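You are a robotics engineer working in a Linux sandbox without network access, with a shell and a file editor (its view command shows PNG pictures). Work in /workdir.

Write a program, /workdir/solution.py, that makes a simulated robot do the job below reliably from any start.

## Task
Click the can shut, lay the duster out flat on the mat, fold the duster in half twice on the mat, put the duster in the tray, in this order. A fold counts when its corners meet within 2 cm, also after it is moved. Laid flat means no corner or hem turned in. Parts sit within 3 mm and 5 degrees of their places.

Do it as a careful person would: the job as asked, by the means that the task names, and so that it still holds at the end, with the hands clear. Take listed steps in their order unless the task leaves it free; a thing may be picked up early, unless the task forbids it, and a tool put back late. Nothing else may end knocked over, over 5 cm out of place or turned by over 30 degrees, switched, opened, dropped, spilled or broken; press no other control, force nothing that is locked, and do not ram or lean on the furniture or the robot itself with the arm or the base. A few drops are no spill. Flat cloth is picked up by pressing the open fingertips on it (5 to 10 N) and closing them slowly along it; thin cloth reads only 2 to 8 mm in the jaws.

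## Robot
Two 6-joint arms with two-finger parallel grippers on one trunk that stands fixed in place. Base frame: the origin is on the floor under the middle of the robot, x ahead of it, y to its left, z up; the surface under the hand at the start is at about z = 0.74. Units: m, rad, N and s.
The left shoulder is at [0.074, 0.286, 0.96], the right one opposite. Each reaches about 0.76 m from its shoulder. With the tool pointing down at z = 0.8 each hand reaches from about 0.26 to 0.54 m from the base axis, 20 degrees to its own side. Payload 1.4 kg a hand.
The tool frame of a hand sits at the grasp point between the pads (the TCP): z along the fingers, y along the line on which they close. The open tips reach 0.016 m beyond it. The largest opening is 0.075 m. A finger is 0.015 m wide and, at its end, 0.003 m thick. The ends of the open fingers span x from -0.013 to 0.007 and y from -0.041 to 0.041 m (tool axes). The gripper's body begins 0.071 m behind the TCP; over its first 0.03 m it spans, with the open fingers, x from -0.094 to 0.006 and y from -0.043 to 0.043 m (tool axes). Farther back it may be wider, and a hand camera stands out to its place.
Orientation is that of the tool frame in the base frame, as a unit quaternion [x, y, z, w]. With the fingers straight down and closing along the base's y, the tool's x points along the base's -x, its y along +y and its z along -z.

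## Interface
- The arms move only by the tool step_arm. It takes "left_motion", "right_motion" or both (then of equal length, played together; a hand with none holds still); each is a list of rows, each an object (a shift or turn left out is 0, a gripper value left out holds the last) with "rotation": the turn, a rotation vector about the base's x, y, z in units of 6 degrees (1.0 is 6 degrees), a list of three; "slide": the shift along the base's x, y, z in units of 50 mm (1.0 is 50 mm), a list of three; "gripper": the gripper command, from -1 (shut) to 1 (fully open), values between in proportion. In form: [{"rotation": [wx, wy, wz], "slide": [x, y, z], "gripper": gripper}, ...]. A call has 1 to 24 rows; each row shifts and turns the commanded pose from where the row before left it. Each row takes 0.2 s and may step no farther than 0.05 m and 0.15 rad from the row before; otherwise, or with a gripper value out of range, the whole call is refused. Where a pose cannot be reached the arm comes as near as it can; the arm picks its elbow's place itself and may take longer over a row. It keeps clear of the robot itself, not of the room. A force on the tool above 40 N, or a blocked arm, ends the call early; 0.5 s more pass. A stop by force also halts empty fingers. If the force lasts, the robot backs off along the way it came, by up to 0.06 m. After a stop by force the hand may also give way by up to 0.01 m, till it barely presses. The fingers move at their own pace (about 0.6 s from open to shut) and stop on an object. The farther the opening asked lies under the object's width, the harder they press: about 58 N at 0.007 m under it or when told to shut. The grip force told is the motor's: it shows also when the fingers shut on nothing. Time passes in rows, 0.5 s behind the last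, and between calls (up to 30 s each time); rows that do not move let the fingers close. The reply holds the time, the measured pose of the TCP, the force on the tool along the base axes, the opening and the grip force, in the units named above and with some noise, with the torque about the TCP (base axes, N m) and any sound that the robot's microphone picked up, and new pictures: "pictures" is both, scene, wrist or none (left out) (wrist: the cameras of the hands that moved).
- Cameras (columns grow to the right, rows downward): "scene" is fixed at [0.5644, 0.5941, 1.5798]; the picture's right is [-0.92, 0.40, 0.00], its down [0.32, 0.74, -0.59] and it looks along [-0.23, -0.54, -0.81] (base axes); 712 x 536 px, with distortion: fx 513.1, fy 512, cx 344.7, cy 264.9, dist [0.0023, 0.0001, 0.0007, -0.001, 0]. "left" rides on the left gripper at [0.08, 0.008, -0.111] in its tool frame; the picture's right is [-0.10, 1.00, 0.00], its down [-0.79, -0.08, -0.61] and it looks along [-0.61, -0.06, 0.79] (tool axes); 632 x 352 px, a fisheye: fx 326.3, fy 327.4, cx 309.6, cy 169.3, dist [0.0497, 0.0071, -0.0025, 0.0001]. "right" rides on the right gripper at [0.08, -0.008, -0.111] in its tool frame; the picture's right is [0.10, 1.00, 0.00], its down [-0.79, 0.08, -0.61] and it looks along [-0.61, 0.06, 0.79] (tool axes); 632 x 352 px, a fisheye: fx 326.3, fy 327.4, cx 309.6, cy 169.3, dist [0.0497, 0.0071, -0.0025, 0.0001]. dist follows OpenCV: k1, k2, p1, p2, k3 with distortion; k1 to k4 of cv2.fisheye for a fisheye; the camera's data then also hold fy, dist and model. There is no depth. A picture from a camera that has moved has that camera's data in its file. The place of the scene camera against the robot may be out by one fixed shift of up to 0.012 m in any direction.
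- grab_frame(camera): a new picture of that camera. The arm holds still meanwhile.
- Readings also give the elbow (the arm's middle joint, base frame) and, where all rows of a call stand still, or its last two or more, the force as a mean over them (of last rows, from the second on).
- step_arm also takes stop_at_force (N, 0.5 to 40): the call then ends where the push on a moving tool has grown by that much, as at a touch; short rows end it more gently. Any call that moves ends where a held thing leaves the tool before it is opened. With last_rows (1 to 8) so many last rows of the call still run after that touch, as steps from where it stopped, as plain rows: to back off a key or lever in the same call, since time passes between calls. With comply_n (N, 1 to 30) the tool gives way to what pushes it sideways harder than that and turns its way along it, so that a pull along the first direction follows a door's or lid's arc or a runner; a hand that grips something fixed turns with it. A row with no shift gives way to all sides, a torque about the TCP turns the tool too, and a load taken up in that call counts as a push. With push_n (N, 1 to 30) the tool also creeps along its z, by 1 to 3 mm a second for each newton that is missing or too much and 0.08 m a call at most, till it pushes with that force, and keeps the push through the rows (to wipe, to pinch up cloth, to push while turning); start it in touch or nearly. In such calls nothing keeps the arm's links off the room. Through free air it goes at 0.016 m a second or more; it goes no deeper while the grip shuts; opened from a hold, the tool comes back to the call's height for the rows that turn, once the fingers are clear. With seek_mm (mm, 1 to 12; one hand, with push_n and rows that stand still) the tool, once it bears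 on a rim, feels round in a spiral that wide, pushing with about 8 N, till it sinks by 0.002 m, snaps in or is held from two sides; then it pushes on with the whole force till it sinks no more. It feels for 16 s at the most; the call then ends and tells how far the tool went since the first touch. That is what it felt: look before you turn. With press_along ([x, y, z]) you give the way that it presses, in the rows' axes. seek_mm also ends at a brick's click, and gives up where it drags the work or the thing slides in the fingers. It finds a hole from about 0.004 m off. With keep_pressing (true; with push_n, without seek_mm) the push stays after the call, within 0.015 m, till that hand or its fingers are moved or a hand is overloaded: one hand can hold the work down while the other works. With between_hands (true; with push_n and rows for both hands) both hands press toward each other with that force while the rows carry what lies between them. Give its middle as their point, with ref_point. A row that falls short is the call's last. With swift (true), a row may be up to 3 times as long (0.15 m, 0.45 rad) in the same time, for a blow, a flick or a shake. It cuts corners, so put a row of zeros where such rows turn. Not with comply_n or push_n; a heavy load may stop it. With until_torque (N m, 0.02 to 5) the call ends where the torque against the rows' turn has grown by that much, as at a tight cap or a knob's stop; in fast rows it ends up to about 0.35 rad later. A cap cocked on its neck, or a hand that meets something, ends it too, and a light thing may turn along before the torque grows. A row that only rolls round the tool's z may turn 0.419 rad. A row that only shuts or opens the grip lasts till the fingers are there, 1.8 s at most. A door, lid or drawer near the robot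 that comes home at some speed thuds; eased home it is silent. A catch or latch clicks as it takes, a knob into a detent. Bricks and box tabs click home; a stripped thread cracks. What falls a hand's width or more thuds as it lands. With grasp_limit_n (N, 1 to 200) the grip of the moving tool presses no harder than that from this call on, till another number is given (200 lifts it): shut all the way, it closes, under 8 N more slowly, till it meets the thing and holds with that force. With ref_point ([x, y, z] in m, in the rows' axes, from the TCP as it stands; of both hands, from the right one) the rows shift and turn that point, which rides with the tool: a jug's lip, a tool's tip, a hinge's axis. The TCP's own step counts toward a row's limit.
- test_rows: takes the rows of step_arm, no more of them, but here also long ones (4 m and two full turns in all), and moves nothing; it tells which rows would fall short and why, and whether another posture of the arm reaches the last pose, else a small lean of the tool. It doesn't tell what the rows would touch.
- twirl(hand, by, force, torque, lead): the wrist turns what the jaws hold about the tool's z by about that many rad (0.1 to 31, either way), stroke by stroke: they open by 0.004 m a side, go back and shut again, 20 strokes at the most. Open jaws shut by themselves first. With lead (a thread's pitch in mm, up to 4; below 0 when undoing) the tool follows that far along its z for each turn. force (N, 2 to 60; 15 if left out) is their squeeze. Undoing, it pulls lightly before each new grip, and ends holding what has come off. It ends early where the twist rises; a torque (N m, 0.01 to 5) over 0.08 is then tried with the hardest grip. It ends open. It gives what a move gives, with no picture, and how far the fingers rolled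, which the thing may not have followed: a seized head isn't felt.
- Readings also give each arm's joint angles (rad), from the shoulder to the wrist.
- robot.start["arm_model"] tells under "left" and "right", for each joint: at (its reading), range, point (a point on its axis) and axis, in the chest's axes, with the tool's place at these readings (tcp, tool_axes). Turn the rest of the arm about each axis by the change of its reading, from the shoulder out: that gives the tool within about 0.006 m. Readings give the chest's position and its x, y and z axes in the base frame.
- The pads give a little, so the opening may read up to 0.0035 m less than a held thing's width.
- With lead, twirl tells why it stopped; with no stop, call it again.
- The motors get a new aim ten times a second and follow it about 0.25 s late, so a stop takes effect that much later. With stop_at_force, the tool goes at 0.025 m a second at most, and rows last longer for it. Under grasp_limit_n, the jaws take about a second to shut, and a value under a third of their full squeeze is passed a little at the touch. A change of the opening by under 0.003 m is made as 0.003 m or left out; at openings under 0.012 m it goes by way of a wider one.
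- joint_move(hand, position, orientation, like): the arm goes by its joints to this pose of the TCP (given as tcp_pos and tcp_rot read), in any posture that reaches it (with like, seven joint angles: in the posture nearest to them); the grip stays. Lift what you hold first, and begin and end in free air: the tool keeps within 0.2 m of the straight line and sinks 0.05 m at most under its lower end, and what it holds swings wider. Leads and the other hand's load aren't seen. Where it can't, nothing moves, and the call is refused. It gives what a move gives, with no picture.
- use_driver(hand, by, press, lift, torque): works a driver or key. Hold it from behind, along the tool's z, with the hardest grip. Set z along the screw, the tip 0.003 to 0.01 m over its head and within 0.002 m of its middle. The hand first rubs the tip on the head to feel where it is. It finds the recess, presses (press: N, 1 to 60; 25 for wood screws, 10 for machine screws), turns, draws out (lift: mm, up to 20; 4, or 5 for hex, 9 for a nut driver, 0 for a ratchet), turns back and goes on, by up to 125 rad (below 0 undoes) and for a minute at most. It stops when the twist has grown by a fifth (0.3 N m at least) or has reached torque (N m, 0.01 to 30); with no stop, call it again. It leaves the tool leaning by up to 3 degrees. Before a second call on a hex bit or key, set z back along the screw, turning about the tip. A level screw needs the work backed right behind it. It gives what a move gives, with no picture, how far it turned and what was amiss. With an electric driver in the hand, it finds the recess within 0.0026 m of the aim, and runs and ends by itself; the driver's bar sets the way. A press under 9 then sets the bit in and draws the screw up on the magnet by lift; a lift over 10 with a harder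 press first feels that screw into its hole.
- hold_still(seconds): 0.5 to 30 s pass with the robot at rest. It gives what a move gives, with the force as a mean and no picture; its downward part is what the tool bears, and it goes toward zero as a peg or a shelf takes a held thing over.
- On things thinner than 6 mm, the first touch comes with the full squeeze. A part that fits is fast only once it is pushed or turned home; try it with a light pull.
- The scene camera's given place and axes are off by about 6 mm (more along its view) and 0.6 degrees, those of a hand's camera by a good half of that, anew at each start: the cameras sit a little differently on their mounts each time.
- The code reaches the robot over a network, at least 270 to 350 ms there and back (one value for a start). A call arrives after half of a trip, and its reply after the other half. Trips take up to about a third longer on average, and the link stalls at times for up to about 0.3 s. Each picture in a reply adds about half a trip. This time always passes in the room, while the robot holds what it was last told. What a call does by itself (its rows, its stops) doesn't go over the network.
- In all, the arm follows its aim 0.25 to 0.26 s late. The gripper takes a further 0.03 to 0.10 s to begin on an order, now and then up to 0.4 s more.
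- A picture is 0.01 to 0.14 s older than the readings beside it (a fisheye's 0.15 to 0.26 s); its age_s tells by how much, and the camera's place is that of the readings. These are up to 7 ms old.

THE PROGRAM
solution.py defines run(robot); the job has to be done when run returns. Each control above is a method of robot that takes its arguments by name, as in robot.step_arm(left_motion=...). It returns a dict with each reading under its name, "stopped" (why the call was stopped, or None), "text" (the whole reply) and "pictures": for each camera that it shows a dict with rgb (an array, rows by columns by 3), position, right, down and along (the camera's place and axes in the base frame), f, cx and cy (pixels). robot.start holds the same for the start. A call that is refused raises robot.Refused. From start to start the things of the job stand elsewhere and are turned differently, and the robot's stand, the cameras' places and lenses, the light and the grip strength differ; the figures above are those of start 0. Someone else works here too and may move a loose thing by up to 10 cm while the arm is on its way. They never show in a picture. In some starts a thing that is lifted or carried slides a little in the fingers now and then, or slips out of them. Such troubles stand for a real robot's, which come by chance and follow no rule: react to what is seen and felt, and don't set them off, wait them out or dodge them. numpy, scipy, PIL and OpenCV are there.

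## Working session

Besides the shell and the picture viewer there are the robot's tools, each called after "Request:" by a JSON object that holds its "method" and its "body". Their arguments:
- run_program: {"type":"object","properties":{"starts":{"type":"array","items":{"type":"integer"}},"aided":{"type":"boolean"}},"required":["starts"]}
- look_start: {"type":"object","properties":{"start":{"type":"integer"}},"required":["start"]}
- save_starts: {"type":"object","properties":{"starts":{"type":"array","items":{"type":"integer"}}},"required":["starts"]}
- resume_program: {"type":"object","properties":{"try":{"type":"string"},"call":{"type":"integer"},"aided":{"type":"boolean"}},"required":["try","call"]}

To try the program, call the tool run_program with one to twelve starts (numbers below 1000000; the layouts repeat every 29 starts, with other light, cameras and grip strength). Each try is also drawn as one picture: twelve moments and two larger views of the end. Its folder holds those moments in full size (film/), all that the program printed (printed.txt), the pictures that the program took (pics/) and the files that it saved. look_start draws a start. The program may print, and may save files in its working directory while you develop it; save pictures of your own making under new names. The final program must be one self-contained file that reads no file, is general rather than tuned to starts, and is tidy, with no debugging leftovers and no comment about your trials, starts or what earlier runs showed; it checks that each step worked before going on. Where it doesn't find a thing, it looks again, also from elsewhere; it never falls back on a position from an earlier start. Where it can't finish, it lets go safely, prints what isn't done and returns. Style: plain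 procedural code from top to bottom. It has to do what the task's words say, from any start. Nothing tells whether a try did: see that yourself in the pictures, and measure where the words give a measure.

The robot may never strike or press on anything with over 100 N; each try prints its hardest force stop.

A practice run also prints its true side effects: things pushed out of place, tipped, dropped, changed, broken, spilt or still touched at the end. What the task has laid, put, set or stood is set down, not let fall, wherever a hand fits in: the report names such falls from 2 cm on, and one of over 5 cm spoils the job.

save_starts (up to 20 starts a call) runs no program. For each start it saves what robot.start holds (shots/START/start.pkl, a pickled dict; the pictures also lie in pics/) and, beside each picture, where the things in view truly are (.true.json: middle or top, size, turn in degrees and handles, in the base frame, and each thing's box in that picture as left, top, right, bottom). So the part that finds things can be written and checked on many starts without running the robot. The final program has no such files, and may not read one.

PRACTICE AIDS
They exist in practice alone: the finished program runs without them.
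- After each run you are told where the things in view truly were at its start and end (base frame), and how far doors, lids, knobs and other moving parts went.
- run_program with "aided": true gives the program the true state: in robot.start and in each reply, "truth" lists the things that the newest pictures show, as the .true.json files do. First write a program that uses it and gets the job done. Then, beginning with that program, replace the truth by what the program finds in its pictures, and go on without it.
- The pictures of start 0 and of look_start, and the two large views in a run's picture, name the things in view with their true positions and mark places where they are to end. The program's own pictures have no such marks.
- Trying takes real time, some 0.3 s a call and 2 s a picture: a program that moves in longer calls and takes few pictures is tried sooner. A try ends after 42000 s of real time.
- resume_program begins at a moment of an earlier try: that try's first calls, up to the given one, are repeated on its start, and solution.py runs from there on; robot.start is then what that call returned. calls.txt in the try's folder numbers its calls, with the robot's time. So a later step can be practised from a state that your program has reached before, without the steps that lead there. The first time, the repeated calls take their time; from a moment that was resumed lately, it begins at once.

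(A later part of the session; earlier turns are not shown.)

```bash
cd /workdir/dev; cat core.py main.py; cat e56.py; cat e57.py; cat e51.py; cat m.sh; cat queue.txt
```

```text
import cv2
import numpy as np
from scipy.optimize import least_squares
from scipy.spatial.transform import Rotation

HANDS = ("left", "right")
SIDE = {"left": 1.0, "right": -1.0}
OTHER = {"left": "right", "right": "left"}
UP = np.array([0.0, 0.0, 1.0])
TABLE = 0.74
OPEN = 0.075
DOWN_TOOL = np.diag([-1.0, 1.0, -1.0])
TIP = np.array([0.003, 0.0, 0.016])
ERROR_TERMS = 24

S = {}


# ---------------------------------------------------------------- geometry

def unit(v):
    v = np.asarray(v, float)
    return v / (np.linalg.norm(v) + 1e-12)


def length(v):
    return float(np.linalg.norm(v))


def rot(v):
    return cv2.Rodrigues(np.asarray(v, float))[0]


def rotvec(R):
    return Rotation.from_matrix(R).as_rotvec()


def heading(v):
    return float(np.degrees(np.arctan2(v[1], v[0])))


def direction(degrees):
    return np.array([np.cos(np.radians(degrees)), np.sin(np.radians(degrees))])


def wrap(degrees, period=360.0):
    return (degrees + period / 2) % period - period / 2


def above(xy, level):
    return np.array([xy[0], xy[1], TABLE + level])


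# ---------------------------------------------------------------- arm model

def tool(yaw, pitch=0.0):
    """Fingers down, turned by yaw and leaning forward by pitch (degrees)."""
    return rot([0, 0, np.radians(yaw)]) @ rot([0, -np.radians(pitch), 0]) @ DOWN_TOOL


def shoulder(hand):
    return np.array([0.06, 0.3 * SIDE[hand], 0.96])


def arm_chain(hand, p, R):
    """Joint points and axes for a TCP pose, and how far it is from the arm's limits."""
    upper, fore = 0.264, 0.2523
    wrist = p - 0.044 * R[:, 0] - 0.1663 * R[:, 2]
    w = wrist - shoulder(hand)
    Z = rot([0, 0, np.arctan2(w[1], w[0])])
    M = Z.T @ R @ DOWN_TOOL
    pitch, side, roll = np.arctan2(M[0, 2], M[2, 2]), -np.arcsin(np.clip(M[1, 2], -1, 1)), np.arctan2(M[1, 0], M[1, 1])
    x, z = np.hypot(w[0], w[1]) - 0.02 + 0.074 * np.sin(pitch), w[2] + 0.074 * np.cos(pitch)
    span = np.hypot(x, z)
    bend = np.arccos(np.clip((span ** 2 - upper ** 2 - fore ** 2) / (2 * upper * fore), -1, 1))
    lift = np.arctan2(x, z) - np.arctan2(fore * np.sin(bend), upper + fore * np.cos(bend))
    elbow = bend + 0.2402
    room = min((upper + fore - span) * 8, 3.054 - elbow, 1.536 - abs(pitch + np.pi - lift - elbow),
               1.536 - abs(side), 2.059 - abs(roll), lift + 1.2)
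    P = Z @ rot([0, pitch, 0])
    top = shoulder(hand) + 0.02 * Z[:, 0]
    points = [shoulder(hand), top, top + upper * Z @ [np.sin(lift), 0, np.cos(lift)], wrist + 0.074 * P[:, 2], wrist, wrist]
    return np.array(points), np.array([UP, Z[:, 1], Z[:, 1], Z[:, 1], P[:, 0], R[:, 2]]), room


def error_basis(hand, p, R):
    """Turn and shift of the tool for each kind of error: joint zeros, mounts, sag and link lengths."""
    points, axes, _ = arm_chain(hand, p, R)
    joint = np.c_[axes, np.cross(axes, p - points)]
    load = np.sum(axes * np.cross(p - 0.04 * R[:, 0] - 0.13 * R[:, 2] - points, -UP), axis=1)
    eye, none = np.eye(3), np.zeros((3, 3))
    links = np.diff(points[1:5], axis=0)
    return np.vstack([0.03 * joint,
                      0.012 * np.c_[eye, np.cross(eye, p - points[0])][:2], 0.007 * np.c_[none, eye],
                      0.008 * np.c_[R.T, none], 0.005 * np.c_[none, R.T],
                      0.1 * (joint * load[:, None])[1:5],
                      0.003 * np.c_[none, links / np.linalg.norm(links, axis=1, keepdims=True)]]).T


def read_pose(hand, reply=None):
    reply = reply or S["reply"]
    return np.array(reply[hand + "_tcp_pos"], float), Rotation.from_quat(reply[hand + "_tcp_rot"]).as_matrix()


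def to_true(hand, p, R):
    """Where the fingertips truly are when the arm reads this pose."""
    e = error_basis(hand, p, R) @ S["error"][hand]
    R = rot(e[:3]) @ R
    return p + e[3:] + R @ (TIP + S["tip"][hand]), R


def to_read(hand, tip, R):
    p, Q = tip - R @ TIP, R
    for _ in range(3):
        e = error_basis(hand, p, Q) @ S["error"][hand]
        p, Q = tip - e[3:] - R @ (TIP + S["tip"][hand]), rot(-e[:3]) @ R
    return p, Q


def pose(hand):
    return to_true(hand, *read_pose(hand))


def aim(hand):
    return to_true(hand, *S["aim"][hand])


def hand_points(tip, R, width):
    """Points on the fingers, the gripper's body and, last, the camera."""
    fingers = [(x, side * (width / 2 + 0.003 + 0.27 * s), -s) for s in (0, 0.015, 0.03, 0.05, 0.07) for side in (-1, 1)
               for x in (0.004, -0.006 - 0.45 * s, -0.016 - 0.9 * s)]
    body = [(x, y, -s) for x in (0.005, -0.045, -0.097) for y in (-0.05, 0, 0.05) for s in (0.087, 0.13, 0.18)]
    return tip + np.array(fingers + body + [(0.04, 0, -0.135), (0.08, 0, -0.121)]) @ R.T


def clearance(points, posts):
    """The least distance from points to upright posts given by their tops."""
    d = points[:, None] - posts[None]
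    d[..., 2] = np.maximum(d[..., 2], 0)
    return float(np.sqrt((d ** 2).sum(2).min())) if len(posts) else 1.0


def margin(hand, tip, R):
    """How easily a pose is reached: below 0 not at all, from 0.2 on freely. The robot's own beam and post count."""
    p, Q = to_read(hand, np.asarray(tip, float), R)
    points = hand_points(p + Q @ TIP, Q, OPEN)
    beam = np.maximum(points[:, 0] - 0.172, points[:, 2] - 0.86).min()
    post = length((points[-1] - shoulder(hand))[:2]) - 0.095
    return min(arm_chain(hand, p, Q)[2], 16 * beam, 16 * post)


def easiest(hand, tip, turns):
    """The first of these turns that the arm reaches with ease, or else the best."""
    tip, best = np.asarray(tip, float), None
    for R in turns:
        room = min(margin(hand, tip, R), 0.2)
        if best is None or room > best[0]:
            best = room, R
        if room >= 0.2:
            break
    return tip, best[1]


def posed(hand, tip, yaw, lean=0.0, most=35.0):
    """A pose at this point with both fingertips level, leaning as nearly as it can by lean."""
    return easiest(hand, tip, (tool(yaw, pitch) for pitch in sorted(np.arange(-20, most + 0.1, 2.5), key=lambda pitch: abs(pitch - lean))))


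def reaching(hand, tip, R):
    """A pose at this point, turned like R but leaning away from the shoulder as far as the arm needs."""
    outward = heading(tip - shoulder(hand))
    return easiest(hand, tip, (tool(outward, tilt) @ tool(outward).T @ R for tilt in np.arange(0, 70, 2.5)))


# ---------------------------------------------------------------- motion

def line(hand, start, goal, step=0.03, rows=None):
    """Poses along a straight way; the wrist rolls the way round that it can."""
    (p0, R0), (p1, R1) = start, goal
    y0, y1 = (heading(p - shoulder(hand)) + wrap(heading(R[:, 1]) - 90 - heading(p - shoulder(hand))) for p, R in (start, goal))
    L0, L1 = tool(y0).T @ R0, tool(y1).T @ R1
    lean = rotvec(L1 @ L0.T)
    rows = rows or max(1, int(np.ceil(max(length(p1 - p0) / step, np.hypot(length(lean), np.radians(y1 - y0)) / 0.13))))
    return [(p0 + (p1 - p0) * t, tool(y0 + (y1 - y0) * t) @ rot(lean * t) @ L0) for t in np.arange(1, rows + 1) / rows]


def next_row(hand, goal):
    """The row that leads to a pose (None: the last one). Friction holds each joint back, so each is sent a little farther."""
    (p0, R0), (sent, turned) = S["aim"][hand], S["sent"][hand]
    p, R = S["aim"][hand] = (p0, R0) if goal is None else to_read(hand, *goal)
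    points, axes, _ = arm_chain(hand, p, R)
    J = np.c_[axes, np.cross(axes, p - points)].T
    turning = np.linalg.lstsq(J, np.r_[rotvec(R @ R0.T), p - p0], rcond=1e-3)[0]
    slack = np.array([0.004, 0.047 * length((points[4] - points[0])[:2]), 0.012, 0.01, 0.01, 0.01])
    S["lead"][hand] = np.clip(S["lead"][hand] + 6 * (turning - np.clip(turning, -0.001, 0.001)), -slack, slack)
    lead = J @ S["lead"][hand]
    slide, turn = p + lead[3:] - sent, rotvec(rot(lead[:3]) @ R @ turned.T)
    share = 1 / max(1, length(slide) / 0.0495, length(turn) / 0.148)
    S["sent"][hand] = sent + share * slide, rot(share * turn) @ turned
    return {"slide": (share * slide / 0.05).tolist(), "rotation": (share * turn / np.radians(6)).tolist()}


def restart(hand):
    """Go on from the pose that the arm reads."""
    S["aim"][hand], S["sent"][hand], S["lead"][hand], S["pressed"][hand] = read_pose(hand), read_pose(hand), np.zeros(6), np.inf


def rebase(hand, change):
    """Take it that the arm's aim has moved unseen, as it does in pressing."""
    for key in ("aim", "sent"):
        S[key][hand] = S[key][hand][0] + change, S[key][hand][1]


def play(paths, widths=None, **options):
    """Send true fingertip poses, one a row (None holds still), with the openings wanted in each row."""
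    widths, count = widths or {}, max(len(path) for path in paths.values())
    for first in range(0, count, 24):
        motions, last = {}, min(count, first + 24)
        for hand, path in paths.items():
            rows = motions[hand + "_motion"] = [next_row(hand, path[k] if k < len(path) else None) for k in range(first, last)]
            for row, width in zip(rows, np.atleast_1d(widths.get(hand, []))[first:]):
                row["gripper"] = float(np.clip(2 * width / OPEN - 1, -1, 1))
        S["reply"] = S["robot"].step_arm(**motions, **{k: v for k, v in options.items() if k != "pictures" or last == count})
        S["heard"] += str(S["reply"].get("heard") or "")
        cut_short = S["reply"]["stopped"] or "hand out of reach" in S["reply"]["text"]
        for hand in paths:
            z, aimed = read_pose(hand)[0][2], S["aim"][hand][0][2]
            if cut_short:
                restart(hand)
            elif "push_n" in options:
                rebase(hand, (z - options["push_n"] / 500 - aimed) * UP)
                S["pressed"][hand] = z
            elif z > S["pressed"][hand] + 0.006:
                rebase(hand, (z - aimed) * UP)
                S["pressed"][hand] = np.inf
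        if cut_short:
            return False
    return True


def move(goals, step=0.04, widths=None, rest=0, **options):
    """Straight lines to the goals, all hands arriving together."""
    starts = {hand: aim(hand) for hand in goals}
    rows = max(len(line(hand, starts[hand], goals[hand], step)) for hand in goals)
    return play({hand: line(hand, starts[hand], goals[hand], rows=rows) + [None] * rest for hand in goals}, widths, **options)


def shift(hands, offset, step=0.03, **options):
    return move({hand: (aim(hand)[0] + offset, aim(hand)[1]) for hand in hands}, step, **options)


def grip(hands, widths, **options):
    return play({hand: [None] * len(widths) for hand in hands}, {hand: widths for hand in hands}, **options)


def press(hands, width, rows, **options):
    """Press the fingertips down. The first row takes up the joints' slack, or the tips would slide outward."""
    return play({hand: [(aim(hand)[0] - 0.005 * UP, aim(hand)[1])] + [None] * rows for hand in hands}, {hand: width for hand in hands}, **options)


def opening(hand):
    return S["reply"][hand + "_opening"]


def height(hand):
    return pose(hand)[0][2] - TABLE


def blocked(hand):
    """Whether something holds the hand up."""
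    return aim(hand)[0][2] - pose(hand)[0][2] < -0.022 or S["reply"][hand + "_wrist_force"][2] > 16


def settle(goals, tolerance=0.002, tries=3, loose=0.008):
    """Correct the hands till they read at these poses."""
    def worst():
        return max(length(p - pose(hand)[0]) + 0.06 * length(rotvec(R @ pose(hand)[1].T)) for hand, (p, R) in goals.items())

    for _ in range(tries):
        if not tolerance < worst() < 0.045 or any(map(blocked, goals)):
            break
        if not move({hand: (aim(hand)[0] + p - pose(hand)[0], R @ pose(hand)[1].T @ aim(hand)[1]) for hand, (p, R) in goals.items()}, 0.012, rest=1):
            return False
    with open("settle.txt", "a") as out: out.write("%s %d %.1f %.1f\n" % (sys._getframe(1).f_code.co_name, _, worst() * 1000, tolerance * 1000)) #dbg
    return worst() < loose


def lower(hand, p, R, **options):
    """Come down the last few centimetres onto a point, straight from above."""
    return (margin(hand, p, R) > 0.05 and move({hand: (p + 0.02 * UP, R)}, 0.015, rest=1, **options)
            and settle({hand: (p + 0.018 * UP, R)}, 0.006, 2, loose=0.015) and not blocked(hand)
            and shift([hand], p + 0.002 * UP - pose(hand)[0], 0.006, rest=1) and settle({hand: (p, R)}))


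def travel(goals, level=0.12, widths=None, **options):
    """Go to the goals over the top of everything on the table."""
    paths = {}
    for hand, (p, R) in goals.items():
        here = aim(hand)
        rise, over = (reaching(hand, above(q, level), Q) if q[2] < TABLE + level - 0.01 else (q, Q) for q, Q in (here, (p, R)))
        paths[hand] = line(hand, here, rise, 0.035) + line(hand, rise, over, 0.045) + line(hand, over, (p, R), 0.025) + [None] * 2
    arrived = play(paths, widths, **options)
    for hand in goals:
        off = read_pose(hand)[0] - S["aim"][hand][0]
        if length(off) > 0.012:
            rebase(hand, off)
    return arrived


def shut(hands, rows=3, **options):
    """Close the fingers; true if each hand then holds something."""
    grip(hands, list(np.linspace(max(map(opening, hands)), 0, rows + 1)[1:]), **options)
    for _ in range(3):
        if S["reply"]["stopped"]:
            grip(hands, [0], **options)
    return holding(hands)


def holding(hands):
    return all(0.0003 < opening(hand) < 0.018 for hand in hands)


# ---------------------------------------------------------------- cameras

def lens(cam):
    return np.array([cam["f"], cam.get("fy", cam["f"])]), np.array([cam["cx"], cam["cy"]]), np.array(cam.get("dist", [0.0] * 5), float)


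def rays(cam, pixels):
    """Unit rays through pixels, in the camera's own axes."""
    f, centre, dist = lens(cam)
    m = (np.asarray(pixels, float).reshape(-1, 2) - centre) / f
    if cam.get("model") == "fisheye":
        bent = angle = np.linalg.norm(m, axis=1) + 1e-9
        for _ in range(6):
            angle = bent / np.polyval(np.r_[dist[3::-1], 1], angle ** 2)
        return np.c_[m * (np.sin(angle) / bent)[:, None], np.cos(angle)]
    d = np.c_[cv2.undistortPoints(m[:, None], np.eye(3), dist)[:, 0], np.ones(len(m))] if len(m) else np.zeros((0, 3))
    return d / np.linalg.norm(d, axis=1, keepdims=True)


def pixels_of(cam, d):
    """Pixels of directions given in the camera's own axes."""
    f, centre, dist = lens(cam)
    if cam.get("model") == "fisheye":
        r = np.hypot(d[:, 0], d[:, 1]) + 1e-12
        angle = np.minimum(np.arctan2(r, d[:, 2]), 1.6)
        return d[:, :2] * (angle * np.polyval(np.r_[dist[3::-1], 1], angle ** 2) / r)[:, None] * f + centre
    x, y = np.clip(d[:, :2] / np.maximum(d[:, 2:], 1e-3), -2, 2).T
    r2 = x * x + y * y
    k = 1 + dist[0] * r2 + dist[1] * r2 ** 2 + dist[4] * r2 ** 3
    return np.c_[x * k + 2 * dist[2] * x * y + dist[3] * (r2 + 2 * x * x),
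                 y * k + 2 * dist[3] * x * y + dist[2] * (r2 + 2 * y * y)] * f + centre


def camera_pose(view, e=None):
    """The camera's true place and axes."""
    if e is None:
        e = view["basis"] @ S["error"][view["name"]]
< truncated lines 360-397 >
...oat32))
    view["log"] = np.log(x * (white.mean() / white)).astype(np.float32)
    return view


def colour(log, name):
    r, g, b = log.transpose(2, 0, 1)
    if name == "green":
        return (g - r > 0.3) & (g - b > 0.08)
    if name == "greenish":
        return (g - r > 0.08) & (g - b > 0.06)
    if name == "wax":
        return (r - b > 0.2) & (r - g > -0.05) & (r - g < 0.6) & (g - b > 0.12)
    if name == "blue":
        return (b - r > 0.55) & (b - g > 0.35)
    return (r - b > 0.33) & ((r - g > 0.03) | (r > 5.45)) & (r - g < 0.6) & (g - b > 0.17)


def overhead(view, centre, half, level, cell):
    """The picture spread on a level plane: the places of the cells, their colours and which of them it covers."""
    steps = np.arange(-half, half, cell)
    grid = np.stack(np.meshgrid(steps, steps, indexing="ij"), -1) + centre[:2]
    pixels = project(view, np.c_[grid.reshape(-1, 2), np.full(len(steps) ** 2, TABLE + level)]).reshape(grid.shape)
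    return grid, sample(view["log"], pixels), np.all((pixels > 1) & (pixels < np.array(view["log"].shape[1::-1]) - 2), axis=-1)


def blobs(mask, smallest):
    """The connected parts of a mask, largest first."""
    count, labels, stats, _ = cv2.connectedComponentsWithStats(mask.astype(np.uint8))
    return [labels == i for i in np.argsort(-stats[1:, 4]) + 1 if stats[i, 4] >= smallest]


def tidy(mask, size=3):
    return cv2.morphologyEx(mask.astype(np.uint8), cv2.MORPH_OPEN, np.ones((size, size), np.uint8)) > 0


def outline(mask):
    """Border pixels of a mask, and the outward direction at each."""
    contours, _ = cv2.findContours(mask.astype(np.uint8), cv2.RETR_LIST, cv2.CHAIN_APPROX_NONE)
    if not contours:
        return np.zeros((0, 2)), np.zeros((0, 2))
    p = np.vstack(contours)[:, 0]
    soft = cv2.GaussianBlur(mask.astype(np.float32), (0, 0), 2.5)
    n = -np.c_[cv2.Sobel(soft, -1, 1, 0)[p[:, 1], p[:, 0]], cv2.Sobel(soft, -1, 0, 1)[p[:, 1], p[:, 0]]]
    inside = (p.min(1) > 5) & (p[:, 0] < mask.shape[1] - 6) & (p[:, 1] < mask.shape[0] - 6)
    return p[inside].astype(float), (n / (np.linalg.norm(n, axis=1, keepdims=True) + 1e-9))[inside]


def table_border(view, mask):
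    """Exact pixels of a dark mask's border where the pale table lies behind it."""
    p, n = outline(mask)
    if not len(p):
        return p
    t = np.arange(-3, 5.1, 0.5)
    r, g, b = sample(view["log"], p[:, None] + n[:, None] * t[:, None]).transpose(2, 0, 1)
    good = (np.abs(r - g)[:, -1] < 0.1) & (np.abs(b - g)[:, -1] < 0.12) & (r[:, -1] - r[:, 0] > 0.7)
    v = np.exp(r)
    share = np.clip((v[:, -1:] - v) / (v[:, -1:] - v[:, :1] + 1e-6), 0, 1)
    return (p + n * (t[0] - 0.25 + 0.5 * share.sum(1))[:, None])[good]


# ---------------------------------------------------------------- calibration on the mat's edges

def mat_corners(mat=None):
    x, y, turn, a, b = S["mat"] if mat is None else mat
    return np.array([[a, b], [-a, b], [-a, -b], [a, -b]]) @ rot([0, 0, turn])[:2, :2].T + [x, y]


def mat_pixels(view):
    parts = blobs(tidy(colour(view["log"], "green"), 5), 600)
    if not parts:
        return np.zeros((0, 2))
    return table_border(view, np.any([m for m in parts if m.sum() > 0.2 * parts[0].sum()], axis=0))


def edge_misfit(view, x, sides=None):
    """Pixel distances from the seen mat edge to the model; x is the camera's error, then the mat."""
    place, axes = camera_pose(view, x[:6])
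    d = view["edge"] @ axes.T
    a = np.c_[mat_corners(x[6:]), np.full(4, TABLE)] - place
    b = np.roll(a, -1, axis=0)
    n = np.cross(a, b)
    n /= np.linalg.norm(n, axis=1, keepdims=True)
    off = d @ n.T
    if sides is None:
        a, b = (v / np.linalg.norm(v, axis=1, keepdims=True) for v in (a, b))
        beyond = np.maximum(0, np.maximum(-d @ np.cross(n, a).T, -d @ np.cross(b, n).T))
        sides = np.argmin(np.hypot(off, beyond), axis=1)
    return off[np.arange(len(d)), sides] * view["f"], sides


def calibrate(scales=(3.0, 1.5)):
    """Fit the mat, the scene camera and both arms' errors to all mat edges seen so far."""
    spans = {"scene": slice(5, 11), "left": slice(11, 11 + ERROR_TERMS), "right": slice(11 + ERROR_TERMS, None)}
    for scale in scales:
        x = np.r_[S["mat"], S["error"]["scene"], S["error"]["left"], S["error"]["right"]]
        prior = np.r_[np.full(5, 1 / 0.03 ** 2), np.ones(len(x) - 5)]
        H, g = np.diag(prior), prior * (x - np.r_[S["mat_seen"], np.zeros(len(x) - 5)])
        for view in S["edges"]:
            local = np.r_[view["basis"] @ S["error"][view["name"]], S["mat"]]
            r, sides = edge_misfit(view, local)
            J = np.array([edge_misfit(view, local + 1e-5 * e, sides)[0] - r for e in np.eye(11)]).T / 1e-5
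            A = np.zeros((len(r), len(x)))
            A[:, :5], A[:, spans[view["name"]]] = J[:, 6:], J[:, :6] @ view["basis"]
            w = (2.0 if view["name"] == "scene" else 0.25) / (1 + (r / scale) ** 2)
            H, g = H + A.T @ (A * w[:, None]), g + A.T @ (w * r)
        x -= np.linalg.solve(H, g)
        S["mat"] = x[:5]
        S["error"] = {name: x[span] for name, span in spans.items()}


def remember_edges(view):
    edge = mat_pixels(view)
    if len(edge) >= 40:
        edge = edge[np.linspace(0, len(edge) - 1, 200 if view["name"] == "scene" else 48).astype(int)]
        S["edges"].append(dict({k: view[k] for k in ("name", "position", "axes", "pivot", "basis", "f")}, edge=rays(view, edge)))


def views(learn=True):
    """The pictures of the last reply; the mat's edges in them refine the calibration."""
    found = {name: make_view(name, S["reply"], picture) for name, picture in S["reply"].get("pictures", {}).items()}
    if learn:
        for name in HANDS:
            if name in found:
                remember_edges(found[name])
        calibrate()
    return found


def parked(hand, swing=0.0):
    """The hand's pose at rest, swung outward round the shoulder by so many degrees."""
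    Z = rot([0, 0, np.radians(swing * SIDE[hand])])
    return shoulder(hand) + Z @ [0.16, 0.11 * SIDE[hand], 0.01], Z @ tool(20 * SIDE[hand])


def in_sight(hand, swing):
    """How many points of a parked arm stand between the scene camera and the work."""
    eye = np.array(S["robot"].start["pictures"]["scene"]["position"])
    sights = np.vstack([hand_points(*parked(hand, swing), OPEN), arm_chain(hand, *parked(hand, swing))[0][2:]]) - eye
    shadows = eye[:2] + sights[:, :2] * (TABLE - eye[2]) / np.minimum(sights[:, 2:], -0.01)
    return np.all(np.abs(shadows - [0.42, 0.1]) < [0.24, 0.4], axis=1).sum()


def picture_of(name):
    return make_view(name, S["reply"], S["robot"].grab_frame(camera=name)["pictures"][name])


def look():
    """A new scene picture; a parked arm that would hide the work swings aside for it."""
    arcs = {}
    for hand in HANDS:
        swing = min(range(0, 106, 15), key=lambda swing: in_sight(hand, swing) + swing / 8)
        if swing and length(aim(hand)[0] - parked(hand)[0]) < 0.05:
            arcs[hand] = [parked(hand, angle) for angle in range(0, swing + 1, 5)]
    if arcs:
        play({hand: arc + [None] * 2 for hand, arc in arcs.items()})
    view = picture_of("scene")
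    if arcs:
        play({hand: arc[::-1] for hand, arc in arcs.items()})
    return view


def find_fingertips(hand, shots):
    """How far the fingertips lie from where the hand's camera expects them."""
    view = shots[0]
    bright = np.max([2.5 * np.exp(v["log"].max(2)) - 1.5 * np.exp(v["log"].min(2)) for v in shots], axis=0)

    def expected(offset):
        tips = view["pivot"] + (offset + [[0.0065, -0.0388, 0.0135], [0.0065, 0.0388, 0.0135]]) @ view["tool"].T
        return pixels_of(view, (tips - view["position"]) @ view["axes"])

    seen = []
    for u, v in np.round(expected(np.zeros(3))).astype(int):
        patch = cv2.resize(bright[v - 30:v + 45, u - 30:u + 30], None, fx=4, fy=4, interpolation=cv2.INTER_LINEAR)
        dark = blobs(patch < 0.6 * np.percentile(patch, 5) + 0.4 * np.percentile(patch, 50), 1000)
        if not dark or dark[0][0].any():
            return np.zeros(3)
        rows, columns = np.nonzero(dark[0])
        seen.append([u - 30.4 + columns[rows < rows.min() + 8].mean() / 4, v - 30.4 + rows.min() / 4])
    fit = least_squares(lambda d: np.r_[(expected(d) - seen).ravel(), d / 0.008], np.zeros(3))
    return fit.x if length(fit.x) < 0.015 else np.zeros(3)


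def begin(robot):
    S.clear()
    S.update(robot=robot, done=0, reply=robot.start, edges=[], white={}, heard="", aim={}, sent={}, lead={}, pressed={},
             tip={hand: np.zeros(3) for hand in HANDS},
             error={"scene": np.zeros(6), "left": np.zeros(ERROR_TERMS), "right": np.zeros(ERROR_TERMS)})
    for hand in HANDS:
        restart(hand)


def find_mat(view):
    if len(mat_pixels(view)) < 200:
        return False
    points = on_plane(view, outline(blobs(tidy(colour(view["log"], "green"), 7), 1)[0])[0])
    centre, size, turn = cv2.minAreaRect(points.astype(np.float32))
    if abs(wrap(turn, 180)) > 45:
        size = size[::-1]
    S["mat"] = S["mat_seen"] = np.r_[centre, np.radians(wrap(turn, 90)), np.array(size) / 2]
    remember_edges(view)
    calibrate((30, 10, 3))
    return True


def park(hands=HANDS):
    """Bring the open hands out of the scene camera's way; an arm that is stuck draws back a little first."""
    for _ in range(3):
        if travel({hand: parked(hand) for hand in hands}, widths={hand: OPEN for hand in hands}):
            break
        for hand in hands:
            p, R = pose(hand)
            move({hand: reaching(hand, p + 0.04 * unit(above(shoulder(hand) + [0.25, 0, 0], 0.25) - p), R)})


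def survey():
    """Find the mat, then view it with both hands to learn where the arms truly are."""
    park()
    if not find_mat(look()):
        return False
    x, y = S["mat"][:2]
    shots = {hand: [] for hand in HANDS}
    plan = [((-0.20, 0.20, 0.22), 35, 0), ((-0.02, 0.20, 0.13), 75, 10), ((-0.17, 0.13, 0.11), 5, 15), ((-0.10, 0.17, 0.20), 45, 25)]
    for (dx, dy, level), yaw, pitch in plan:
        move({hand: posed(hand, above((max(x + dx, 0.23), y + dy * SIDE[hand]), level), -yaw * SIDE[hand], pitch) for hand in HANDS},
             0.048, rest=2, pictures="wrist")
        for hand, view in views(False).items():
            shots[hand].append(view)
            remember_edges(view)
    calibrate((40, 20, 10, 5, 3, 1.5, 1.5))
    for hand in HANDS:
        S["tip"][hand] = find_fingertips(hand, shots[hand])
    return True


# ---------------------------------------------------------------- the job

STEPS = ("click the can shut", "lay the duster out flat", "fold the duster in half twice", "put the duster in the tray")


def fold_and_stow():
    """One go at the duster, from however it lies. The number of steps that are done is kept up to date."""
    S["done"], four = 1, lay_flat()
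    mark("flat %s" % bool(four)) #dbg
    if four is None:
        return
    S["done"] = 2
    if not (fold_once(four) and fold_again()):
        return
    for attempt in range(3):
        four = square_corners(find_duster()[0])
        if four is None or not corners_meet(four):
            S["done"] = 2
            return
        S["done"], four = 3, square_corners(find_duster()[0]) or four
        mark("twice") #dbg
        if stow(four, attempt):
            mark("stowed") #dbg
            S["done"] = 4 if lies_in_tray() else 2
            return


def do_job():
    if not (survey() and close_can()):
        return
    mark("can") #dbg
    S["done"] = 1
    for attempt in range(8):
        S["meet"] = min(0.0155 + 0.001 * attempt, 0.0185)
        if S["reply"]["time"] > LIMIT: return #dbg
        slide_can()
        park()
        clear_mat()
        mark("tray") #dbg
        if "tray" in S:
            fold_and_stow()
        set_down()
        if S["done"] == len(STEPS):
            break
    if "tray_home" in S and S["done"] == len(STEPS):
        move_tray(lambda tray: S["tray_home"], np.zeros((0, 3)), 0.015)
        pairs("home") #dbg


def run(robot):
    begin(robot)
    setup() #dbg
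    try:
        do_job()
    except robot.Refused as refusal:
        print("The robot refused a move:", refusal)
        for hand in HANDS:
            restart(hand)
        if S["done"] == 0 and "lid_from" in S:
            put_lid_down("right")
        set_down()
    missing = STEPS[S["done"]:]
    print("Not done: " + ", ".join(missing) + "." if missing else "The job is done.")
LIMIT=9999
def setup(): pass
def run(robot):
    V=pop_queue(); restore(robot, "%s_start%d" % (V.get("run","112"),startno())); print(V)
    c=pairs("start"); hand="left"; width=V["w"]
    xy=(c[0,:2]+c[3,:2])/2+[V["x"],V["y"]]; R=posed(hand, above(xy,0), 0)[1]
    travel({hand: (above(xy, 0.04), R)}, 0.08, {hand: width})
    lower(hand, above(xy, 0.009), R, widths={hand: width})
    press([hand], width, 6, **dict(PRESS,push_n=V["seq"][0][1]))
    for to,f,rows in V["seq"]:
        if f<=0: move({hand:(above(aim(hand)[0],-f/1000),aim(hand)[1])},0.012,rest=2); print("z",height(hand))
        ok=grip([hand], np.linspace(width,to/1000,rows+1)[1:], **(dict(PRESS,push_n=f) if f>0 else {})); width=to/1000
        print(to,f,"o%.1f"%(opening(hand)*1000),((true_corners()[S["roles"]]-c)[:,1]*1000).round(),"" if ok else "STOP",np.round(S["reply"]["left_wrist_force"]),(pose(hand)[0][:2]-xy)*1000)
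    way=direction(90)
    def go(stops,yaw=0,lean=0): follow(hand,[(above(xy+a*way,l),tilted(tool(yaw,lean*l/0.165),direction(90+yaw),-t)) for a,l,t in stops])
    def rel(tag):
        c=true_corners()[S["roles"]]*1000; shot(tag); d=c[:,None]-c[None]; print(tag,"%d/%d"%(np.linalg.norm(d[...,:2],axis=2).max(),np.linalg.norm(d,axis=2).max()),*["%d,%d,%d"%tuple(v) for v in c[1:]-c[0]])
    P={"A":[(-0.16,0.165,35),(-0.15,0.145,35),(-0.07,0.12,40),(-0.01,0.09,45),(0.045,0.045,50),(0.09,0.012,50)],
       "B":[(-0.16,0.165,35),(-0.15,0.14,35),(-0.09,0.115,40),(-0.03,0.07,45),(0.02,0.03,50),(0.1,0.012,50)],
       "C":[(-0.13,0.165,15),(-0.125,0.14,15),(-0.06,0.115,15),(0.0,0.07,15),(0.05,0.03,15),(0.11,0.012,15)],
       "D":[(-0.16,0.165,60),(-0.15,0.135,60),(-0.09,0.11,60),(-0.03,0.07,60),(0.02,0.03,60),(0.09,0.016,58)]}
    go([(0,0.165,15)]); rel("hang")
    for k,(name,yaw,lean) in enumerate(V["path"]):
        if k: go([(0.05,0.08,30),(0,0.165,15)])
        go(P[name],yaw,lean); rel("%s%d_%d"%(name,yaw,lean))
    release([hand],0.016); park(); rel("done"); keep()
V={}; LIMIT=9999
def setup(): pass
def run(robot):
    V.update(pop_queue()); restore(robot, "%s_start%d" % (V.get("run","112"),startno())); print(V); S["meet"]=0.03
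    print(fold_again()); four = square_corners(find_duster()[0]); corners_meet(four)
V={}; LIMIT=1500
def setup(): pass
#!/bin/bash
cd /workdir/dev; ./mk.sh core.py things.py can.py tray.py see.py cloth.py fold.py main.py dbg.py "$@"
python3 und.py
dict(w=0.075,seq=[(38,12,8),(0,-10,6)],x=0.057,y=0.0,path=[("A",0,0),("B",0,0),("C",0,0),("D",0,0),("B",20,0),("B",0,15),("B",0,0)])
```

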